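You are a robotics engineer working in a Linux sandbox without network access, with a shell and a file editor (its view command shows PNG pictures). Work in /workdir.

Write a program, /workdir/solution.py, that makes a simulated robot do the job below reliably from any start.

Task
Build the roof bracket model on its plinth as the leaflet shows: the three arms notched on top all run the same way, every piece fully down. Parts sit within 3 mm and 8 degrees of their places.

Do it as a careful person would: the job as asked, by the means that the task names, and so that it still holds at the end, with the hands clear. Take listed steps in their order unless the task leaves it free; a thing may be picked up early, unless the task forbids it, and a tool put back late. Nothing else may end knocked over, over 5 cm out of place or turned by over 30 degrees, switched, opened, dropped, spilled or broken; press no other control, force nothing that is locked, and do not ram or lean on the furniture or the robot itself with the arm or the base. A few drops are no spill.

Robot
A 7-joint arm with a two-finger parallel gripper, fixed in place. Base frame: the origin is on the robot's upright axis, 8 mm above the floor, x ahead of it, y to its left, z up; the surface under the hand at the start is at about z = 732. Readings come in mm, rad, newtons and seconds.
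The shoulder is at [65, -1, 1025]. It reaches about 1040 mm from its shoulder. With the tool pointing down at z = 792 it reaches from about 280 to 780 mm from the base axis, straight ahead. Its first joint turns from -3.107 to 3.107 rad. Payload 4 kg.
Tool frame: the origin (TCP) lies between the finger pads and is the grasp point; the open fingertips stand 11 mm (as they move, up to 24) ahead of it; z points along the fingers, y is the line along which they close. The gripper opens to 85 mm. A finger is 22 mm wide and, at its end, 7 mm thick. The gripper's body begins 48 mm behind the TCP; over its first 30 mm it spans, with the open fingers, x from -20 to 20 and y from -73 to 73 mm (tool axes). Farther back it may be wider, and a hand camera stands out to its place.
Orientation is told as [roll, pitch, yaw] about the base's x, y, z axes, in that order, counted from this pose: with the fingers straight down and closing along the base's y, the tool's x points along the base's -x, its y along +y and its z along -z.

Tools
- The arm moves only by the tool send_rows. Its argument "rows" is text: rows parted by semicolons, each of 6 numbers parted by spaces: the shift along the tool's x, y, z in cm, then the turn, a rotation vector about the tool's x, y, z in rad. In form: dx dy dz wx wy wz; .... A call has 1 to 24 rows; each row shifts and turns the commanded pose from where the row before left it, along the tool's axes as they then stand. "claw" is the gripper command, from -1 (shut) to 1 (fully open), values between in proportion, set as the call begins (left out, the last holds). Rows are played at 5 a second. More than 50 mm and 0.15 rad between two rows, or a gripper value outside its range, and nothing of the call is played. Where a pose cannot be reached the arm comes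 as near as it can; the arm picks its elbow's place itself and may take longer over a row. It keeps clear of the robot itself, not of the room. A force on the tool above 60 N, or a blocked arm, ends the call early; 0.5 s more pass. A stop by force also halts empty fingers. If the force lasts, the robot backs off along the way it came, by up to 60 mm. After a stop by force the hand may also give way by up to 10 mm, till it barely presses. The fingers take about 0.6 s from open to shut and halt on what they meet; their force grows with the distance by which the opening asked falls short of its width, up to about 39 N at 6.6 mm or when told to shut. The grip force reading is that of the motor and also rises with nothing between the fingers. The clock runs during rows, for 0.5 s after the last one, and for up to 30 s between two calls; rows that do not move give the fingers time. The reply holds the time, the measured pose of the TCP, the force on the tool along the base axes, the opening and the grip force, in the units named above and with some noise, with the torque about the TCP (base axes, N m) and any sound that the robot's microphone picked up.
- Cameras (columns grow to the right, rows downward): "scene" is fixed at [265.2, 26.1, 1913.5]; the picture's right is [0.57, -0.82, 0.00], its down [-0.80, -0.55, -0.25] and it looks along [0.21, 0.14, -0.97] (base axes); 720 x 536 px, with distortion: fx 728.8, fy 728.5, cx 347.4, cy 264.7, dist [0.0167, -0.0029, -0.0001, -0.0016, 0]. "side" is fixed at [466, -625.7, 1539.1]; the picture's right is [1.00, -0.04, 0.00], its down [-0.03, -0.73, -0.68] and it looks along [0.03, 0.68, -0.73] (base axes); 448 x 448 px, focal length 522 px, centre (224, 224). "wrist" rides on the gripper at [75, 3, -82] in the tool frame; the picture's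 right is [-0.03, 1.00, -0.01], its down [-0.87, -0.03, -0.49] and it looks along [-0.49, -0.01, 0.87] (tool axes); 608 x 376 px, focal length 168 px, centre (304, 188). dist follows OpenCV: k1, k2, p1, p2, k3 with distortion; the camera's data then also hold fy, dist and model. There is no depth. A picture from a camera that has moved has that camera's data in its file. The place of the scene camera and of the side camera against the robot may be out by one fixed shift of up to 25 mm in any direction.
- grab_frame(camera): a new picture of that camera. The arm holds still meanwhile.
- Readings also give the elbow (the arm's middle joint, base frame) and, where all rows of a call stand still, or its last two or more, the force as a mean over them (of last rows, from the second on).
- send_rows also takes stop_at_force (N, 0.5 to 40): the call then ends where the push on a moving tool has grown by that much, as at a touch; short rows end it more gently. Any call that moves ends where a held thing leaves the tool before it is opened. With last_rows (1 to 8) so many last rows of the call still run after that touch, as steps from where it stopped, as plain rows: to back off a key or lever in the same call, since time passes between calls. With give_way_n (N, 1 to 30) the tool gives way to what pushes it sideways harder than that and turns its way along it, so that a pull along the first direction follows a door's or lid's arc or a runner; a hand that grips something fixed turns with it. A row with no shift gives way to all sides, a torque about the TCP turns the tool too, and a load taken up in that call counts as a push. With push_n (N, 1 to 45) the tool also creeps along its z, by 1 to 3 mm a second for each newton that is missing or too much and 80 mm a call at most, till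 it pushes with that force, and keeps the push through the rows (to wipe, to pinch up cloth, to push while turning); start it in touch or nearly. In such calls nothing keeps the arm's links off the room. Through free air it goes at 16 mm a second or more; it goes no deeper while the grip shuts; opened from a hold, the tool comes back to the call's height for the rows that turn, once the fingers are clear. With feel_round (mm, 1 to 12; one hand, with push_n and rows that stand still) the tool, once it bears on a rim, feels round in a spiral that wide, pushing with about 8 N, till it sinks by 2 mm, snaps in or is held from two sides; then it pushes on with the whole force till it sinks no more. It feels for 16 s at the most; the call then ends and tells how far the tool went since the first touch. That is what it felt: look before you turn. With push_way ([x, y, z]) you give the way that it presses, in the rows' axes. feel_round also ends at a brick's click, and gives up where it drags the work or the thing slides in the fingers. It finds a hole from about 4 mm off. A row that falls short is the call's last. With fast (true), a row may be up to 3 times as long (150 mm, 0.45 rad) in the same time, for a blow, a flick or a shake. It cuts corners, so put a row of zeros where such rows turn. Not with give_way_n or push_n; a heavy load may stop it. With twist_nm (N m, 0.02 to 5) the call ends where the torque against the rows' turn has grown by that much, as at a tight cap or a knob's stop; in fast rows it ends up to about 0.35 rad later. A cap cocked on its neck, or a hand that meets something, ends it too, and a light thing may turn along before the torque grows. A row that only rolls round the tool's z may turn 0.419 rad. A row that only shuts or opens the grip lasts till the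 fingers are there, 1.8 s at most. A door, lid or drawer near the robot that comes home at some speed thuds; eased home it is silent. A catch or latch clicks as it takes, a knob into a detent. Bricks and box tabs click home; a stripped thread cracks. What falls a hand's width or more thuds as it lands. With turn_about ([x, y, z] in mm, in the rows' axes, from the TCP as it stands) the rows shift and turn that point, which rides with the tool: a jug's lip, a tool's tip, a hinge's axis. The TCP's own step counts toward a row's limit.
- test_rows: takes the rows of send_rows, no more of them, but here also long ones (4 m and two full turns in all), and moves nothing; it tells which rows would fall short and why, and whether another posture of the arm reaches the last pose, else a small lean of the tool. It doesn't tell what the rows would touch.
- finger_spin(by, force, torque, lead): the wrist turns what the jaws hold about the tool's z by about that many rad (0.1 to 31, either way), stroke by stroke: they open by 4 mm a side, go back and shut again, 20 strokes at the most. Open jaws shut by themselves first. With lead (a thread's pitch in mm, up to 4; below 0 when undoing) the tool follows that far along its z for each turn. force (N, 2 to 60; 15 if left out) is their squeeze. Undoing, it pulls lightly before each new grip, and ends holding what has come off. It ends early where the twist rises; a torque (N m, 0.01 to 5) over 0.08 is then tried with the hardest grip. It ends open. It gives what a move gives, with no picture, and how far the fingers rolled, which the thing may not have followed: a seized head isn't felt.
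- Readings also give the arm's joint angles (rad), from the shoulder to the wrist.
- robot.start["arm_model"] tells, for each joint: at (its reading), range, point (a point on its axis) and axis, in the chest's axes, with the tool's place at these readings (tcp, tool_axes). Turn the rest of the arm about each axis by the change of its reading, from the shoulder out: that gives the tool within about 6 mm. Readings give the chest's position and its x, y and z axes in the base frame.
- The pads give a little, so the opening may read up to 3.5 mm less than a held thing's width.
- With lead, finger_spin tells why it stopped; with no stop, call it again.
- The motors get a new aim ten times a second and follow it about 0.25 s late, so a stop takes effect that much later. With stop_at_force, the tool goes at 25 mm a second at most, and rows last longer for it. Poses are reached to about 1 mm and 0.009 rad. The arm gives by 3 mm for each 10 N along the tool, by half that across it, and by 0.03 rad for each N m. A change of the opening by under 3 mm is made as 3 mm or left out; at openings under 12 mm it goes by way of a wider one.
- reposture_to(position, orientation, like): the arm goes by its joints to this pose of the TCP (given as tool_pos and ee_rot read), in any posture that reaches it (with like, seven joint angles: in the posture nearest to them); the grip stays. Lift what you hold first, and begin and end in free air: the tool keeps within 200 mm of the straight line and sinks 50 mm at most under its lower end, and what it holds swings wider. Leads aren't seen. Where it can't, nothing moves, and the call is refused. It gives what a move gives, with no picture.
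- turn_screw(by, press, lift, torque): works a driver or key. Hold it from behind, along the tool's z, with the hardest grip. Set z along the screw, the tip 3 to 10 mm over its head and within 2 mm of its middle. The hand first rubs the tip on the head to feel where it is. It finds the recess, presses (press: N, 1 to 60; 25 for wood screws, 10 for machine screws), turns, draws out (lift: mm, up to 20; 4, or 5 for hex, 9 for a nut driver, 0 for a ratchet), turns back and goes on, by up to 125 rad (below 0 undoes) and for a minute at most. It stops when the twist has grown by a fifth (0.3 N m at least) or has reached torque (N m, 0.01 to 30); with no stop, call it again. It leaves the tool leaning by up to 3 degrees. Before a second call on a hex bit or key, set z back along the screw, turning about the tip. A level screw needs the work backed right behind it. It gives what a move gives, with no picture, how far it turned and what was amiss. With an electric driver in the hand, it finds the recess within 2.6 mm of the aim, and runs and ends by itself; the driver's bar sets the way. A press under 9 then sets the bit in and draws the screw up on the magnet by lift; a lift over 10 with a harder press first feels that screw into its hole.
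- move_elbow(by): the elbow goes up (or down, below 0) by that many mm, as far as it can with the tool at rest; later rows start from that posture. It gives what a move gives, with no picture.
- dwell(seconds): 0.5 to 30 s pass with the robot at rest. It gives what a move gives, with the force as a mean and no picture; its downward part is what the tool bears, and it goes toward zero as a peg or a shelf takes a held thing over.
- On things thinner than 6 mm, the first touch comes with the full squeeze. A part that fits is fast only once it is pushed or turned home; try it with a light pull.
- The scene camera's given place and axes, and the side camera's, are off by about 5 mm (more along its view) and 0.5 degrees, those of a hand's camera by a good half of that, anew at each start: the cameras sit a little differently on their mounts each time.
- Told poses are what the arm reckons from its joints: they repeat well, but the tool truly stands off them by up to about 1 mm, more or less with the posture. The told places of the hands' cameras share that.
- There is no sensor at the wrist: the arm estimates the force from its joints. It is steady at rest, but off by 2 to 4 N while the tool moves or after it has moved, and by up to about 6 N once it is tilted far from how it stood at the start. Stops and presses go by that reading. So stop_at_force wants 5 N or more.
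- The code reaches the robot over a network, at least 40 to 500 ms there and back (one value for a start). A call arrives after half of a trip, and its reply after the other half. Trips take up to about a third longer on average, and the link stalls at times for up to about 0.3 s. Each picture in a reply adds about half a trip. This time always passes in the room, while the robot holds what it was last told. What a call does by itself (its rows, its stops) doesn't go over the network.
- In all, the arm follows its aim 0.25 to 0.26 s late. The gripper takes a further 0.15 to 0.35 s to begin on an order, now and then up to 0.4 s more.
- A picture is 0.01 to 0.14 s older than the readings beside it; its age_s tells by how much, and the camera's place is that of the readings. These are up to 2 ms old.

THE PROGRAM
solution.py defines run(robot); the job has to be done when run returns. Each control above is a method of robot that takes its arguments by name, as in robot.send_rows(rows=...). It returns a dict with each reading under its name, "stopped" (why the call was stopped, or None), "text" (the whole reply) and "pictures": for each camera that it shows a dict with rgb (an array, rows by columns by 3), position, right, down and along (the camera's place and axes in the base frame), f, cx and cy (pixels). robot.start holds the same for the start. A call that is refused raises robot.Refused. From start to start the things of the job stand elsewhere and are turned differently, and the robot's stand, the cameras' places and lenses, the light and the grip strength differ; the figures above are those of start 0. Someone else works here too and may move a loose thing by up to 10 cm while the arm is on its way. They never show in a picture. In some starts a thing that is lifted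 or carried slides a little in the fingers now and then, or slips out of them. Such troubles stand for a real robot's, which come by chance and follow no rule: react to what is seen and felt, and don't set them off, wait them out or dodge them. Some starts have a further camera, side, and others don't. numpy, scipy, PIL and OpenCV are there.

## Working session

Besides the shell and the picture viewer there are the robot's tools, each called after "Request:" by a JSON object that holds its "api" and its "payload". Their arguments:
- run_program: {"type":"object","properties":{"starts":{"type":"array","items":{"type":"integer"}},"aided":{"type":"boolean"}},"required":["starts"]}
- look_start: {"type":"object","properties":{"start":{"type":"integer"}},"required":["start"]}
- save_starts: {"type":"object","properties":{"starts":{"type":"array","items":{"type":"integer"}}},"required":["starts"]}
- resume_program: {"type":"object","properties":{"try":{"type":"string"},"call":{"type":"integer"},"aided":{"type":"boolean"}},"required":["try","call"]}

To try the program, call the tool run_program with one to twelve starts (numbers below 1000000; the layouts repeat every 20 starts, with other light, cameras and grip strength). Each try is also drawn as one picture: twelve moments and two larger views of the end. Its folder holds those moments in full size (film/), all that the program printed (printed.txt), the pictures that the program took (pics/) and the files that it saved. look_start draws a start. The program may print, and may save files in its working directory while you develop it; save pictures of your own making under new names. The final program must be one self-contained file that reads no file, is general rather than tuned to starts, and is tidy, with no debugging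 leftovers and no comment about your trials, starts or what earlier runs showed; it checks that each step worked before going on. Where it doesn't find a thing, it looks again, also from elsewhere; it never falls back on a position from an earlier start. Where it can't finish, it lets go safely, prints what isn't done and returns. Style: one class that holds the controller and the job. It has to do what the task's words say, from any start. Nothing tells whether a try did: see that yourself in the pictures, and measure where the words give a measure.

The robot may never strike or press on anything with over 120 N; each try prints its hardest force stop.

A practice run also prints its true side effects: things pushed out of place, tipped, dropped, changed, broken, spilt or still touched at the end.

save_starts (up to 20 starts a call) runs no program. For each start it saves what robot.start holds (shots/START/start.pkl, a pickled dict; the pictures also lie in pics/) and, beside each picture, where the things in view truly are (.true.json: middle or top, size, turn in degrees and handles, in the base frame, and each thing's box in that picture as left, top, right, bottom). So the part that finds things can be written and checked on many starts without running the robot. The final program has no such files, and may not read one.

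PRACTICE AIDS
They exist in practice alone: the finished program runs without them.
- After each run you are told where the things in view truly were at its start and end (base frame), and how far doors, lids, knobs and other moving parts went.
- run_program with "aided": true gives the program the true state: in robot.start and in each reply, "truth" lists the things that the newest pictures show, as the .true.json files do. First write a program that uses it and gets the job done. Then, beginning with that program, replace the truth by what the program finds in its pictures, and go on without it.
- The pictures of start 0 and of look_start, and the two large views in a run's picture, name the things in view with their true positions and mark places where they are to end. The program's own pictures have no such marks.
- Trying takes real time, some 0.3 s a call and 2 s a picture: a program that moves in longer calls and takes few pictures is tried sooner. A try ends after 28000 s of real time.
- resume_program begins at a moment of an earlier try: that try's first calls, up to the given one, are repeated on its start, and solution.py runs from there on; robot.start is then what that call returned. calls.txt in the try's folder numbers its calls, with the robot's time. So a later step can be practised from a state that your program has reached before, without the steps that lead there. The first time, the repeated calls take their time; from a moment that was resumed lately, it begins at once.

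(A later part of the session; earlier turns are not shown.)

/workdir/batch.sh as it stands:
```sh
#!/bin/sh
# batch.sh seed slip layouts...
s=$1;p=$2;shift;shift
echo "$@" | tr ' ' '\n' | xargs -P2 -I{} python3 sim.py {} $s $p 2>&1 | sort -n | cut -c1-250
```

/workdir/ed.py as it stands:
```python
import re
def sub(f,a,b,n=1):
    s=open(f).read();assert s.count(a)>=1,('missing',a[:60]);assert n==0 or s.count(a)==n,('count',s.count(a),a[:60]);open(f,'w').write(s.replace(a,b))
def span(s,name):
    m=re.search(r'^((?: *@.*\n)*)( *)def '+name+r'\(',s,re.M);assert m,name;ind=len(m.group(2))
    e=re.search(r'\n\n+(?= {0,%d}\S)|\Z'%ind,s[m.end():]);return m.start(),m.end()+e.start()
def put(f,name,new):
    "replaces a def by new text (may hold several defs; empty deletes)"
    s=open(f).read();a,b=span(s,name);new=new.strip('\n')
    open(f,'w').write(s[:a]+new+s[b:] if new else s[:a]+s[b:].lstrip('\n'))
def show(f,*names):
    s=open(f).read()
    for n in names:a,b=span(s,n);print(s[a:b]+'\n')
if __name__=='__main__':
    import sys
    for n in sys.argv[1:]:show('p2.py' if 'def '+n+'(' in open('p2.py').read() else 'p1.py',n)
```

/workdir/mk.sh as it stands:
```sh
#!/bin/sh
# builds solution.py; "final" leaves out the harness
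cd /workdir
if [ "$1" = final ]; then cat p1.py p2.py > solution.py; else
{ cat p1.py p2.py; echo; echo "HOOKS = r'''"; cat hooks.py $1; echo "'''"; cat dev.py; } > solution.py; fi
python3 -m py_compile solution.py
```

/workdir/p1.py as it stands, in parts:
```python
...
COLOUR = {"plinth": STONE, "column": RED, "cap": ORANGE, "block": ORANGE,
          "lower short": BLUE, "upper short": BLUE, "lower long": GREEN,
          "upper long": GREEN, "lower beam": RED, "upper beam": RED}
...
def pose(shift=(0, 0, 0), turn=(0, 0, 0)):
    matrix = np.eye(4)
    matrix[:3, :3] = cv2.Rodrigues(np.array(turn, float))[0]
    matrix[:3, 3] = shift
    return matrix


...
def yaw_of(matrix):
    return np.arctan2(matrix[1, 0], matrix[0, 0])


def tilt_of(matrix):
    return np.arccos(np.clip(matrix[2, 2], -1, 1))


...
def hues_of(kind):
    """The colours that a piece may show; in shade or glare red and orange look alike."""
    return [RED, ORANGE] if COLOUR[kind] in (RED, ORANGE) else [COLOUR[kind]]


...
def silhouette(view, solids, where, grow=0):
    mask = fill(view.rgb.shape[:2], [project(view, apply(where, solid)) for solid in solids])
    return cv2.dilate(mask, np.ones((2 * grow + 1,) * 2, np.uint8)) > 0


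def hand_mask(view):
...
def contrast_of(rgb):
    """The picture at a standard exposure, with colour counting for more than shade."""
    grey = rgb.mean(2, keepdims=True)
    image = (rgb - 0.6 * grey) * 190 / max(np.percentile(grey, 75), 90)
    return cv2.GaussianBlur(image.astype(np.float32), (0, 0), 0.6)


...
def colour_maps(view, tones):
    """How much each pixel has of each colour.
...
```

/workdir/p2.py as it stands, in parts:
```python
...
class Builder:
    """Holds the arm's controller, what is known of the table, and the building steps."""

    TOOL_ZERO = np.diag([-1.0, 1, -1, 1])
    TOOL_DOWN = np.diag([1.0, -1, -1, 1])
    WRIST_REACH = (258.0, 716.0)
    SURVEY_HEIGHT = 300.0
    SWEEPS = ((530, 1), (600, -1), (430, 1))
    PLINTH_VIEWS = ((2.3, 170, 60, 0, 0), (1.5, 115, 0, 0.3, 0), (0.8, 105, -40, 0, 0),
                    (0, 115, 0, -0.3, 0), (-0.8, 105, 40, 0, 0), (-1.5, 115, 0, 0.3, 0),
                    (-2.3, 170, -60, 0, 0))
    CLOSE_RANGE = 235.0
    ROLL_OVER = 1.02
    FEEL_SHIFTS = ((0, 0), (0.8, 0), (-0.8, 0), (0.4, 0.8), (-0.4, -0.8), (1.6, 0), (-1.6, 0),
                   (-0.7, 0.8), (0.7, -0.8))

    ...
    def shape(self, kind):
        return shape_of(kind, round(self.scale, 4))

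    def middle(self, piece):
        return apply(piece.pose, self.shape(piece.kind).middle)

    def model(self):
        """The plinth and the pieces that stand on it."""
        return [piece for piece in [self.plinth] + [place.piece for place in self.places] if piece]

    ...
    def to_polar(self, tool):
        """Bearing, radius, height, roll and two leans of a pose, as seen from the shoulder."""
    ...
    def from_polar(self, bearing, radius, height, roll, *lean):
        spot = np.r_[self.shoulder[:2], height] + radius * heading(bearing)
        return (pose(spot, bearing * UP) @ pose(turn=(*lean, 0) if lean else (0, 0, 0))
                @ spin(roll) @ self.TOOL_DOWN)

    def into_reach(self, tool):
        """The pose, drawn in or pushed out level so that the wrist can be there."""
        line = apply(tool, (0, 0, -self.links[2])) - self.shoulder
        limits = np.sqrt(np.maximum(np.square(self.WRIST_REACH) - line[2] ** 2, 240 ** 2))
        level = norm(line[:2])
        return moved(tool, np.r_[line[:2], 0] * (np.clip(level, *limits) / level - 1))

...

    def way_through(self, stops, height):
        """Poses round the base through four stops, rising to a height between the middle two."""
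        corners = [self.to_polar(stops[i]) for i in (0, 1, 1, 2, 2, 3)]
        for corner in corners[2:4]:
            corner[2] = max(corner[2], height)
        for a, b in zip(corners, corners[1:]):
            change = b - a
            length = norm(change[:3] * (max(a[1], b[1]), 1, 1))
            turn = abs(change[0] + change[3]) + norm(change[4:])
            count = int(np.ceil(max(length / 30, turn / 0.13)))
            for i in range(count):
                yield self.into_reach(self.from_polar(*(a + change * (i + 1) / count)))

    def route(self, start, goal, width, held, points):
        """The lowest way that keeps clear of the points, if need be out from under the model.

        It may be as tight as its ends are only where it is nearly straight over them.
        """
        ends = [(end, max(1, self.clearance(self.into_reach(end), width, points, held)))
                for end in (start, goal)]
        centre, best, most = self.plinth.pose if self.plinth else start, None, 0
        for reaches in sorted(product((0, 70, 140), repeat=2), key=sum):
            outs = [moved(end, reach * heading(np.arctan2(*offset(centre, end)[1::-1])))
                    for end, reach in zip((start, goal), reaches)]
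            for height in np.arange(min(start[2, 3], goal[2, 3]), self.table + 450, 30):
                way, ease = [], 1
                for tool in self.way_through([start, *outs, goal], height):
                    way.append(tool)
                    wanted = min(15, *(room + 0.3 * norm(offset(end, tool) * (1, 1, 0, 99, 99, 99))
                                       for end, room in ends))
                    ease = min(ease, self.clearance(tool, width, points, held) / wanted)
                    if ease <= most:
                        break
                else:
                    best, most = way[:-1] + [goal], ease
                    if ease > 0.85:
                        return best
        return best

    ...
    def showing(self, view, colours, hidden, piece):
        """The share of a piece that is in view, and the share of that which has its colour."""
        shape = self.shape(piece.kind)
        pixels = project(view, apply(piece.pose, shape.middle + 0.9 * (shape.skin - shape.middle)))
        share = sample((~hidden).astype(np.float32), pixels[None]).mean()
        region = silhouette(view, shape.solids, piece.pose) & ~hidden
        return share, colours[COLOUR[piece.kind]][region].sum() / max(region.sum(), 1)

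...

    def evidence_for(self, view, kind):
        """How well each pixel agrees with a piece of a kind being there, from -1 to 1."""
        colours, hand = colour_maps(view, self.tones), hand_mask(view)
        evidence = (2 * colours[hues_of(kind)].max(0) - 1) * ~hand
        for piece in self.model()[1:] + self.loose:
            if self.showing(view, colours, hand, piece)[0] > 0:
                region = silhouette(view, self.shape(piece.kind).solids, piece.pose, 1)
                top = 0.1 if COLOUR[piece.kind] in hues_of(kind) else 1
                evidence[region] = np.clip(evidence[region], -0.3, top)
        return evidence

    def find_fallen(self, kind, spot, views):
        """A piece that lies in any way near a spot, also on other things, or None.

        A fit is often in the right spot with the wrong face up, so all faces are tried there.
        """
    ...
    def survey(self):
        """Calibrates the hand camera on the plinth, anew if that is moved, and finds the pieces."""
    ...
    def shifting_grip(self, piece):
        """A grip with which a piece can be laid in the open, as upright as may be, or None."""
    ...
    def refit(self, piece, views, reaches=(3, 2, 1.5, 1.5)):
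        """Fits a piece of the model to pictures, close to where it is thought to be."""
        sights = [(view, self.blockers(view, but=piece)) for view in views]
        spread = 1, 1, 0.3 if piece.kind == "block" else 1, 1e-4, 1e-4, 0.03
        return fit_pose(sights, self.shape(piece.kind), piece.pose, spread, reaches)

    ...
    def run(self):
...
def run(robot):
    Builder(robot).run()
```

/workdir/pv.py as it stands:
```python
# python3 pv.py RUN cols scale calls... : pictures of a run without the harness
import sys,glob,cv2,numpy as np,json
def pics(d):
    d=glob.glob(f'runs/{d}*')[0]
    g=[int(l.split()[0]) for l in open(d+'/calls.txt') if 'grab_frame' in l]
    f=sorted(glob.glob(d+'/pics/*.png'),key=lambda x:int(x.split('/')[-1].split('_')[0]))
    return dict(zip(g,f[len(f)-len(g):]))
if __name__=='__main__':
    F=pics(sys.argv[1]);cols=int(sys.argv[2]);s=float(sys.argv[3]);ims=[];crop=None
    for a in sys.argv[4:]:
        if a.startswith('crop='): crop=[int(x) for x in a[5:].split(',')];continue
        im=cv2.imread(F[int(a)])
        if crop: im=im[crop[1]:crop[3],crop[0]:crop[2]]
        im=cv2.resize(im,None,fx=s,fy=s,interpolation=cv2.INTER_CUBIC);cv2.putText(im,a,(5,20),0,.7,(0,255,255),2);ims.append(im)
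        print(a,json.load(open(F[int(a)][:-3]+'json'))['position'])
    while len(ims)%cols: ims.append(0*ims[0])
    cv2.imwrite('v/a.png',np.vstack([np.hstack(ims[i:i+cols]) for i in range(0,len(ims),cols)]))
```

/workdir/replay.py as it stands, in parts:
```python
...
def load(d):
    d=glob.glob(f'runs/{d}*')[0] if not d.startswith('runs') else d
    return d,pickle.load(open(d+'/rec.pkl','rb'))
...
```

View /workdir/v/a.png

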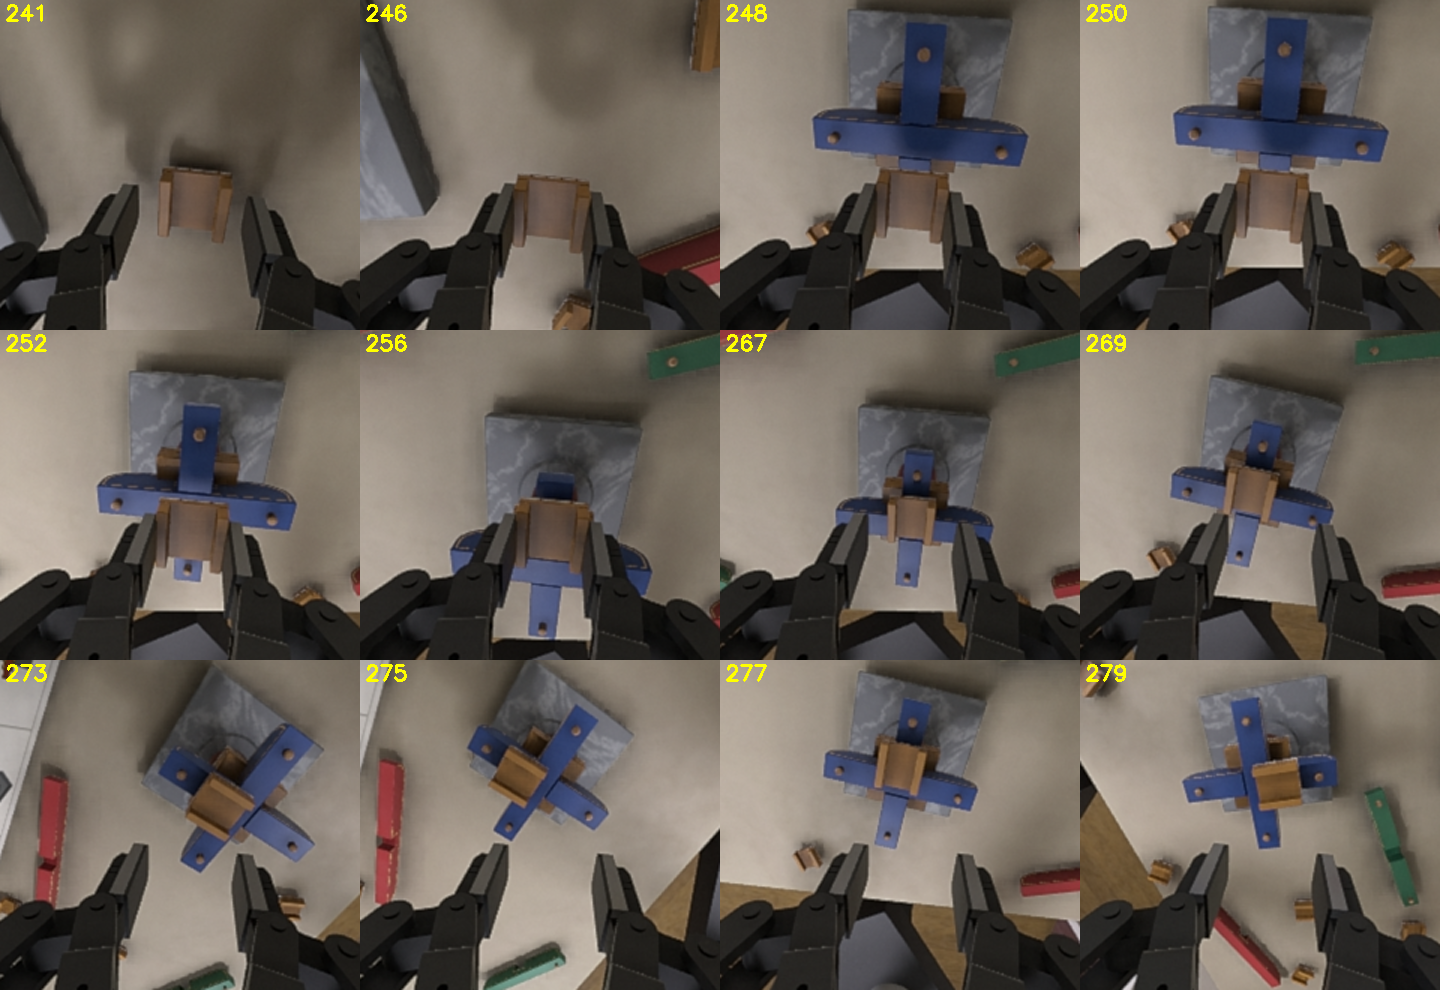

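View /workdir/runs/031_start202/film.png

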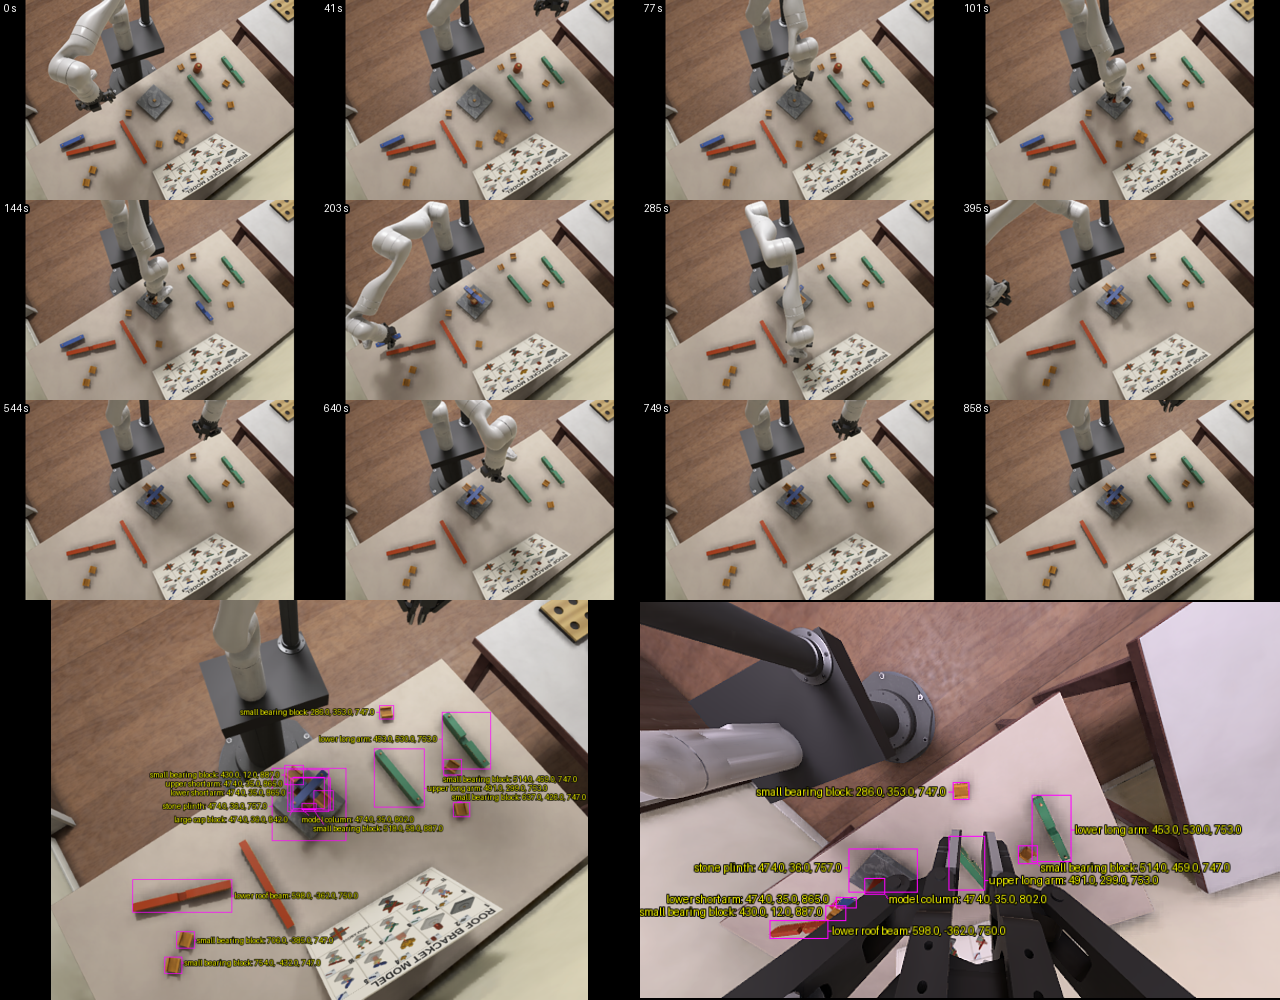

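```bash
cd /workdir && python3 - <<'EOF'
from pv import *
F=pics('031_start202')
T={int(l.split()[0]):l.split()[1] for l in open('runs/031_start202/calls.txt')}
for c,f in F.items():
    if 190<c<290: print(c,T[c],json.load(open(f[:-3]+'json'))['position'],end='; ')
print()
F=pics('031_start205')
T={int(l.split()[0]):l.split()[1] for l in open('runs/031_start205/calls.txt')}
for c,f in F.items():
    if 270<c<520:
        p=json.load(open(f[:-3]+'json'))['position'];print(c,T[c],[round(x) for x in p],end='; ')
EOF
```

```text
192 276.5 [759.7, -52.9, 915.0]; 195 281.4 [771.3, -58.4, 856.5]; 200 287.6 [771.7, -58.8, 900.3]; 202 291.7 [442.9, 24.1, 1022.2]; 204 293.5 [467.1, 37.5, 1022.2]; 208 298.6 [498.6, 53.7, 1002.3]; 215 306.0 [499.0, 53.6, 1053.4]; 218 310.3 [393.1, 264.8, 915.3]; 221 315.1 [406.4, 263.6, 855.8]; 226 321.1 [406.9, 264.9, 900.3]; 229 325.8 [517.4, -1.0, 1102.0]; 231 328.8 [521.9, 62.4, 1102.7]; 233 331.9 [464.9, 90.2, 1102.5]; 235 337.0 [451.5, 200.3, 1049.2]; 237 341.5 [427.8, 112.3, 998.1]; 240 349.2 [465.8, 99.5, 995.3]; 242 355.0 [345.7, 210.0, 941.6]; 244 358.0 [376.8, 255.6, 942.0]; 248 363.6 [345.9, 300.4, 942.3]; 253 376.9 [187.6, 515.6, 1118.9]; 255 379.9 [334.0, 454.6, 1119.2]; 257 382.4 [456.3, 353.6, 1119.1]; 259 384.9 [543.1, 220.5, 1119.8]; 261 387.5 [586.1, 68.2, 1119.7]; 263 390.3 [583.4, -90.6, 1119.7]; 265 392.8 [533.8, -240.7, 1119.7]; 267 395.3 [441.5, -369.9, 1120.3]; 273 406.2 [362.6, -529.5, 1119.0]; 275 409.0 [505.1, -416.7, 1120.0]; 277 411.2 [608.9, -266.7, 1120.0]; 279 413.6 [663.7, -93.4, 1120.4]; 281 416.1 [664.4, 89.4, 1120.4]; 283 418.5 [611.6, 263.7, 1121.1]; 285 421.1 [509.2, 415.0, 1120.7]; 287 424.0 [366.1, 528.4, 1119.8]; 
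273 428.6 [403, 460, 1051]; 275 430.2 [388, 418, 1080]; 277 433.3 [372, 496, 1079]; 279 436.3 [294, 509, 1079]; 281 439.6 [329, 537, 1069]; 283 442.6 [396, 525, 1070]; 285 445.7 [410, 458, 1070]; 287 451.3 [484, 302, 945]; 289 454.8 [452, 362, 945]; 291 460.5 [438, 250, 946]; 294 470.0 [588, 83, 1125]; 296 472.3 [540, 236, 1125]; 298 474.7 [449, 368, 1124]; 300 477.1 [323, 466, 1124]; 302 479.4 [174, 524, 1124]; 306 484.1 [15, 533, 1123]; 308 486.7 [-141, 496, 1124]; 312 491.0 [-278, 415, 1125]; 314 497.1 [121, 230, 945]; 316 500.2 [182, 260, 945]; 318 503.3 [232, 215, 945]; 320 513.3 [120, 287, 945]; 322 516.4 [74, 336, 946]; 326 522.0 [11, 312, 945]; 329 536.8 [373, 496, 1076]; 331 539.9 [295, 510, 1078]; 333 544.8 [390, 419, 1079]; 336 552.3 [589, 83, 1125]; 338 554.6 [540, 236, 1124]; 340 556.9 [449, 368, 1124]; 342 559.3 [323, 466, 1124]; 344 561.7 [174, 523, 1124]; 346 564.0 [14, 533, 1125]; 348 566.4 [-142, 495, 1125]; 352 570.7 [-278, 414, 1124]; 355 577.4 [147, 257, 944]; 357 581.9 [258, 260, 924]; 359 585.4 [209, 152, 944]; 361 596.7 [120, 287, 944]; 363 601.6 [10, 313, 945]; 365 604.6 [74, 338, 945]; 368 619.1 [393, 460, 1076]; 370 622.1 [337, 515, 1076]; 372 625.2 [265, 482, 1077]; 374 630.5 [144, 276, 945]; 376 634.9 [255, 286, 924]; 381 644.3 [113, 215, 944]; 386 660.4 [-279, 415, 1124]; 390 665.2 [-141, 496, 1125]; 392 667.6 [15, 532, 1125]; 394 670.0 [175, 521, 1124]; 396 672.3 [324, 465, 1125]; 398 674.6 [449, 365, 1124]; 400 677.0 [540, 234, 1125]; 402 679.3 [588, 82, 1124]; 405 687.3 [40, 334, 943]; 407 691.2 [122, 286, 945]; 409 695.1 [91, 225, 945]; 411 706.0 [236, 196, 944]; 415 712.4 [217, 242, 947]; 419 719.1 [123, 228, 945]; 421 728.4 [52, 311, 945]; 423 733.3 [157, 270, 945]; 425 736.4 [118, 327, 945]; 428 751.6 [336, 513, 1076]; 430 754.7 [394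, 458, 1077]; 432 758.6 [323, 374, 1078]; 434 763.9 [256, 169, 945]; 436 766.9 [247, 238, 945]; 438 770.0 [180, 255, 945]; 441 784.1 [589, 83, 1124]; 443 786.6 [541, 236, 1124]; 445 788.9 [450, 367, 1124]; 447 791.3 [324, 466, 1123]; 449 793.6 [175, 524, 1123]; 451 796.0 [15, 534, 1123]; 453 798.3 [-141, 496, 1124]; 457 802.7 [-279, 414, 1124]; 460 809.5 [213, 246, 944]; 464 816.3 [113, 196, 945]; 466 819.4 [146, 256, 946]; 468 829.7 [38, 335, 946]; 472 835.3 [0, 279, 945]; 475 843.6 [91, 226, 945]; 477 856.0 [158, 272, 945]; 481 864.0 [51, 312, 945]; 483 867.1 [118, 329, 945]; 486 876.1 [-186, 553, 1123]; 488 878.9 [-12, 599, 1124]; 490 881.4 [169, 595, 1124]; 492 884.0 [340, 537, 1124]; 494 886.6 [486, 430, 1124]; 496 888.9 [594, 284, 1124]; 498 891.2 [654, 114, 1124]; 500 893.8 [661, -66, 1125]; 503 901.1 [218, 229, 944]; 507 907.8 [159, 305, 945]; 511 914.0 [103, 268, 945]; 513 924.5 [178, 253, 945]; 518 933.5 [260, 188, 945]; 
```

```bash
cd /workdir && cat > t43.py <<'EOF'
import sys,glob,re,numpy as np
from replay import *
from numpy.linalg import norm
tot=0
for d in sorted(glob.glob('runs/0[123]*')):
    try:d,rec=load(d)
    except Exception as e:continue
    tot+=1
    C=rec['calls']
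    for i,(n,k,r) in enumerate(C):
        if isinstance(r,str) or 'left the tool' not in r['text']:continue
        prev=[c[2] for c in C[:i] if not isinstance(c[2],str) and c[2].get('truth')]
        pp=[c[2] for c in C[:i] if not isinstance(c[2],str) and 'tool_pos' in c[2]]
        nxt=[c[2] for c in C[i+1:i+60] if not isinstance(c[2],str) and c[2].get('truth') and c[0]=='grab_frame']
        if not prev or not nxt: continue
        tab=rec['looks'][-1]['after']['table'];P=rec['looks'][-1]['after']['model'][0]['pose'][:2,3]
        L=[l for l in rec['looks'] if l['call']<=i][-1];held=L['before']['held'] or L['after']['held']
        if not held: kind='?'
        else: kind=held['kind']
        old=[]
        for q in prev[-25:]: old+= [np.array(t['centre']) for t in q['truth']]
        new={}
        for q in nxt[:12]:
            for t in q['truth']:
                if min(norm(np.array(t['centre'])-o) for o in old)>8: new.setdefault(t['name'],np.array(t['centre']))
        a,b=np.array(pp[-1]['tool_pos']),np.array(r['tool_pos'])
        print(d[5:],i,kind,'h %.0f->%.0f'%(a[2]-tab,b[2]-tab),'went %.0f'%norm((a-b)[:2]),'r %.0f'%norm(b[:2]),'toplinth %.0f'%norm(b[:2]-P),[(k[-9:],round(norm((v-b)[:2])),round(v[2]-tab)) for k,v in new.items()][:2])
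print(tot)
EOF
python3 t43.py
```

```text
015_start4 127 ? h 89->89 went 0 r 351 toplinth 145 [('short arm', 68, 10)]
016_start1 207 ? h 80->144 went 75 r 560 toplinth 165 [('ing block', 41, 10)]
016_start1 351 ? h 81->219 went 147 r 531 toplinth 147 [('ing block', 29, 10)]
020_start11 178 ? h 42->80 went 0 r 658 toplinth 188 [('ing block', 82, 61)]
020_start11 284 block h 80->202 went 189 r 590 toplinth 113 [('ing block', 43, 10)]
020_start7 395 block h 80->216 went 78 r 563 toplinth 141 [('ing block', 67, 63)]
020_start7 578 ? h 53->89 went 3 r 451 toplinth 312 [('roof beam', 40, 11)]
021_start14 86 ? h 45->79 went 1 r 874 toplinth 340 [('cap block', 16, 16)]
021_start3 511 ? h 119->120 went 6 r 533 toplinth 31 [('short arm', 53, 46), ('short arm', 52, 48)]
023_start12 450 block h 81->261 went 372 r 530 toplinth 277 [('ing block', 34, 12)]
023_start12 468 ? h 46->81 went 0 r 535 toplinth 309 [('ing block', 12, 12)]
023_start12 486 ? h 46->82 went 0 r 530 toplinth 295 [('ing block', 6, 62)]
023_start12 569 upper beam h 91->279 went 98 r 652 toplinth 205 []
023_start13 286 lower long h 91->140 went 10 r 643 toplinth 135 [(' long arm', 41, 10)]
023_start16 529 ? h 60->96 went 1 r 843 toplinth 289 [('roof beam', 33, 10)]
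023_start16 553 ? h 59->95 went 4 r 836 toplinth 282 [('roof beam', 40, 10)]
023_start16 585 lower beam h 92->89 went 171 r 749 toplinth 251 [('roof beam', 58, 14)]
024_start22 47 ? h 60->96 went 1 r 506 toplinth 321 [('el column', 4, 83)]
024_start22 164 ? h 56->90 went 0 r 718 toplinth 500 [('el column', 229, 22), (' long arm', 40, 10)]
024_start22 252 lower long h 88->148 went 33 r 775 toplinth 551 [(' long arm', 43, 10)]
025_start26 450 block h 80->241 went 377 r 538 toplinth 141 [('ing block', 40, 10)]
025_start27 464 ? h 46->82 went 0 r 782 toplinth 506 [('ing block', 30, 16)]
025_start27 568 upper beam h 91->302 went 7 r 528 toplinth 331 []
027_start37 226 block h 79->155 went 144 r 525 toplinth 137 [('ing block', 48, 9)]
027_start37 450 block h 81->208 went 290 r 707 toplinth 149 [('ing block', 105, 13)]
028_start37 81 cap h 79->123 went 140 r 530 toplinth 96 [('cap block', 72, 15)]
028_start37 481 ? h 39->53 went 0 r 782 toplinth 334 [('roof beam', 31, 63)]
029_start124 300 upper long h 89->221 went 541 r 540 toplinth 100 [(' long arm', 79, 9)]
029_start51 494 block h 80->239 went 265 r 455 toplinth 143 [('ing block', 28, 11)]
030_start55 146 cap h 79->106 went 127 r 583 toplinth 235 [('cap block', 62, 16), ('ing block', 22, 10)]
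030_start55 224 upper short h 90->209 went 97 r 624 toplinth 102 [('short arm', 55, 17)]
030_start55 450 upper long h 90->242 went 35 r 651 toplinth 163 [(' long arm', 67, 9)]
030_start63 452 block h 82->252 went 346 r 531 toplinth 147 [('ing block', 57, 11)]
030_start65 497 lower beam h 90->216 went 31 r 690 toplinth 221 [('roof beam', 300, 235)]
105
```

```bash
cd /workdir && cat t2.py; cat > rb.py <<'EOF'
# rebuilds a Builder from the pictures of a run without the harness
import pickle,json,sys
from pv import pics
exec(open('p1.py').read()+open('p2.py').read())
def rebuild(run):
    F=pics(run);n=int(run.split('start')[1])
    start=pickle.load(open(f'shots/{n%20}/start.pkl','rb'))
    b=Builder(Record(start=start,Refused=KeyError))
    p=start['pictures']['wrist']
    def cam(p): return pose(p['position'],Rotation.from_matrix(np.c_[p['right'],p['down'],p['along']]).as_rotvec())
    b.mount=inv(b.tool)@cam(p)
    def view(c,width):
        p=json.load(open(F[c][:-3]+'json'));rgb=cv2.imread(F[c])[...,::-1].copy();told=cam(p);b.half_view=p['cy']/p['f']
        return Record(rgb=rgb,contrast=contrast_of(rgb),focal=p['f'],centre=np.array([p['cx'],p['cy']])-.5,told=told,camera=told@b.camera_fix,tool=told@inv(b.mount),width=width)
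    K=list(F)
    b.sweep=lambda *a:[view(c,14) for c in K[:8]]
    b.circle_plinth=lambda:[view(c,85) for c in K[8:15]]
    b.survey()
    return b,view
EOF
cat > t44.py <<'EOF'
from rb import *
import time
b,view=rebuild('031_start205')
print(b.plinth.pose[:3,3],np.degrees(yaw_of(b.plinth.pose)),b.scale,len(b.loose))
for p in b.places[:4]: p.piece=Record(kind=p.kind,pose=b.plinth.pose@p.pose)
b.loose=[p for p in b.loose if p.kind not in('column','cap','lower short','upper short','lower long') and norm(p.pose[:2,3]-(424,309))>20]
V=[view(c,40) for c in (281,283,285)]
for p in b.model()[1:]:
    f=b.refit(p,V);print(p.kind,f.support)
spot=np.array([354,481,887.])
ims=[]
for v in V:
    e=b.evidence_for(v,'block');ims.append(np.vstack([v.rgb[60:260,200:400,::-1],cv2.cvtColor(((e[60:260,200:400]+1)*127).astype(np.uint8),cv2.COLOR_GRAY2BGR)]))
cv2.imwrite('v/a.png',cv2.resize(np.hstack(ims),None,fx=2,fy=2))
for i in range(5):
    t=time.time();r=b.find_fallen('block',spot,V);print(r and (b.middle(r).round(1),np.degrees([yaw_of(r.pose),tilt_of(r.pose)]).round(),r.support),time.time()-t)
EOF
python3 t44.py
```

```text
# offline: state before a look -> Builder
from ov import *
exec(open('p2.py').read())
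def at(run,call,when='before'):
    d,rec=load(run);L=min(rec['looks'],key=lambda L:abs(L['call']-call));S=L[when]
    if S['leaflet'] is None or L['who'][0]=='survey' or L['who'][1]=='survey':S=dict(next(x for x in rec['looks'] if x['before']['loose'])['before'],loose=[])
    b=Builder(Fake(d,rec));b.scale,b.table,b.camera_fix,b.tones,b.leaflet=S['scale'],S['table'],S['fix'],S['colour'],S['leaflet']
    if isinstance(b.tones,np.ndarray):b.tones=Record(table=b.tones,stone=np.float32([.9,1,1.1]))
    b.plinth=Record(**S['model'][0]);b.plan_places()
    for p in S['model'][1:]:
        min((q for q in b.places if q.kind==p['kind']),key=lambda q:norm((b.plinth.pose@q.pose-p['pose'])[:3,3])).piece=Record(**p)
    b.loose=[Record(**p,range=400,view=None,support=0) for p in S['loose']]
    b.held=S['held'] and Record(**S['held'],width=L['width']);b.tool=b.aim=L['tool'];b.width=L['width'];b.mount=inv(L['tool'])@L['told']
    b.half_view=L['centre'][1]/L['focal'];X=b.obstacles(b.model()+b.loose);b.work_area=ConvexHull(X[X[:,2]<b.table+10,:2]).equations
    return b,mkview(d,L,S['fix']),L
[324.1161772  445.02658101 743.01823848] 50.363229000869104 0.9904152517348112 16
column 0.8629974438112904
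cap 0.7157636230362032
lower short 0.6835333717022672
upper short 0.8476292824725469
None 2.378314733505249
None 2.3992748260498047
None 2.4238128662109375
None 2.42299485206604
None 2.3560359477996826
```

View /workdir/v/a.png

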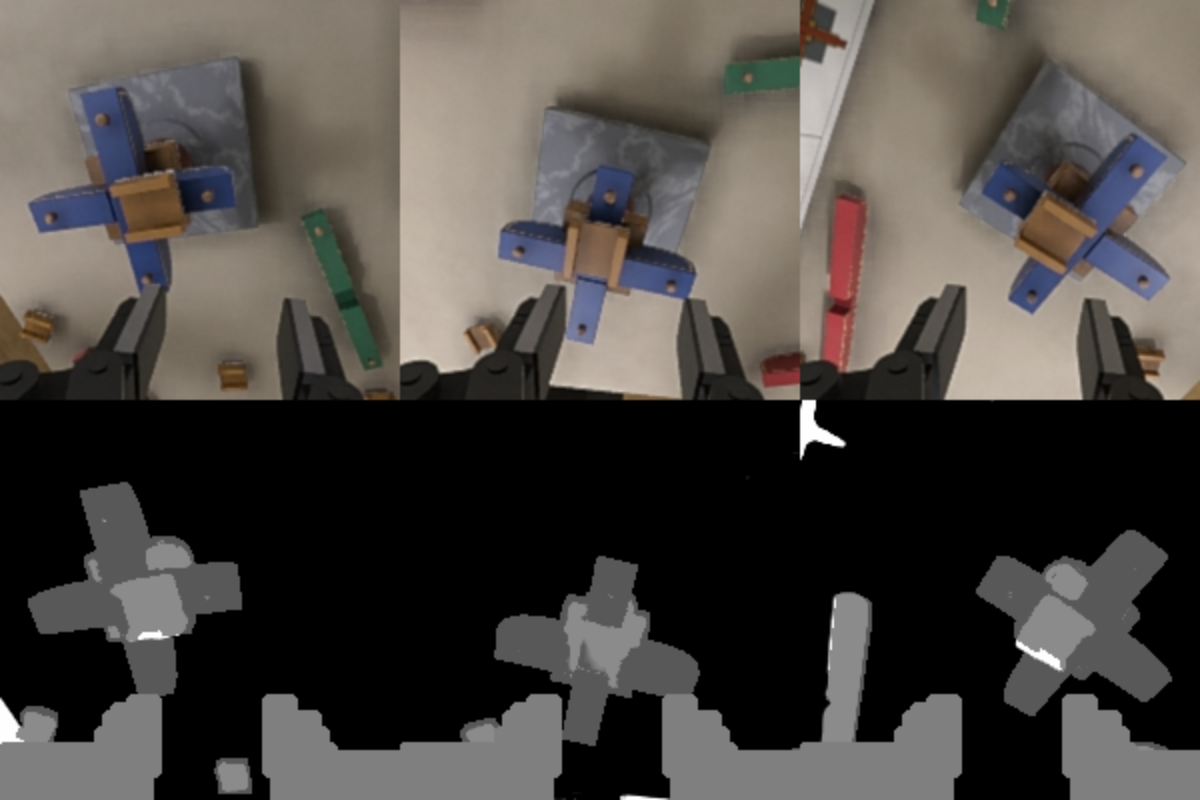

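```bash
cd /workdir && cat > _e.py <<'EOF'
from ed import *
put('p2.py','evidence_for','''    def evidence_for(self, view, kind):
        """How well each pixel agrees with a piece of a kind being there, from -1 to 1.

        Its colour tells little where the topmost of the known pieces has that colour too.
        """
        colours, hand = colour_maps(view, self.tones), hand_mask(view)
        tint = (2 * colours[hues_of(kind)].max(0) - 1) * ~hand
        evidence = tint.copy()
        for piece in sorted(self.model()[1:] + self.loose, key=lambda each: self.middle(each)[2]):
            if self.showing(view, colours, hand, piece)[0] > 0:
                alike = COLOUR[piece.kind] in hues_of(kind)
                region = silhouette(view, self.shape(piece.kind).solids, piece.pose, int(alike))
                evidence[region] = np.clip(tint[region], -0.3, 0.1 if alike else 1)
        return evidence
''')
EOF
python3 _e.py; python3 ed.py evidence_for | tail -5; python3 t44.py
```

```text
                alike = COLOUR[piece.kind] in hues_of(kind)
                region = silhouette(view, self.shape(piece.kind).solids, piece.pose, int(alike))
                evidence[region] = np.clip(tint[region], -0.3, 0.1 if alike else 1)
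        return evidence

[324.1161772  445.02658101 743.01823848] 50.363229000869104 0.9904152517348112 16
column 0.8629974438112904
cap 0.7157636230362032
lower short 0.6835333717022672
upper short 0.8476292824725469
(array([333. , 457.7, 888.2]), array([52.,  2.]), np.float64(0.750845829485451)) 8.868453741073608
(array([333. , 457.7, 888.2]), array([52.,  2.]), np.float64(0.7544358435731643)) 8.708395004272461
(array([333. , 457.7, 888.2]), array([52.,  2.]), np.float64(0.7514689199615545)) 8.842398881912231
(array([333. , 457.7, 888.2]), array([52.,  2.]), np.float64(0.7531362862020063)) 9.03896188735962
(array([333. , 457.7, 888.3]), array([52.,  2.]), np.float64(0.7507981544229068)) 8.814528465270996
```

```bash
cd /workdir && cat > _e.py <<'EOF'
from ed import *
put('p2.py','way_through','''    def way_through(self, stops, height, carrying):
        """Poses round the base through four stops, rising to a height between the middle two.

        A carried piece swings out from the table's near edge, lest it fall to the floor.
        """
        corners = [self.to_polar(stops[i]) for i in (0, 1, 1, 2, 2, 3)]
        for corner in corners[2:4]:
            corner[2] = max(corner[2], height)
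        for a, b in zip(corners, corners[1:]):
            change = b - a
            lengths = abs(change[:3]) * (max(a[1], b[1]), 1, 1)
            turn = abs(change[0] + change[3]) + norm(change[4:])
            count = int(np.ceil(max(norm(lengths) / 30, turn / 0.13)))
            for share in np.linspace(0, 1, count + 1)[1:]:
                polar, swing = a + share * change, carrying * lengths[0] * min(share, 1 - share)
                polar[1] += np.clip(self.CARRY_RADIUS - polar[1], 0, swing)
                yield self.into_reach(self.from_polar(*polar))
''')
sub('p2.py',"self.way_through([start, *outs, goal], height):","self.way_through([start, *outs, goal], height, bool(held)):")
sub('p2.py',"    SURVEY_HEIGHT = 300.0\n","    CARRY_RADIUS = 450.0\n    SURVEY_HEIGHT = 300.0\n")
EOF
python3 _e.py; awk 'length>100' p1.py p2.py; cat >> t44.py <<'EOF'
b.loose.append(r);b.fallen={'block'}
g=b.shifting_grip(r);print(g and (g.tool[:3,3],g.cost))
EOF
sed -i 's/range(5)/range(1)/' t44.py; python3 t44.py | tail -2; ./mk.sh; time ./batch.sh 1 0 2 9
```

```text
(array([333. , 457.7, 888.2]), array([52.,  2.]), np.float64(0.750845829485451)) 8.361251831054688
(array([335.66459014, 460.74615916, 908.49141632]), np.float64(1.1223733750048026))
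2 1 built 16 calls 472
9 1 built 16 calls 493
real	1m5.176s
user	2m1.084s
sys	0m0.663s
```

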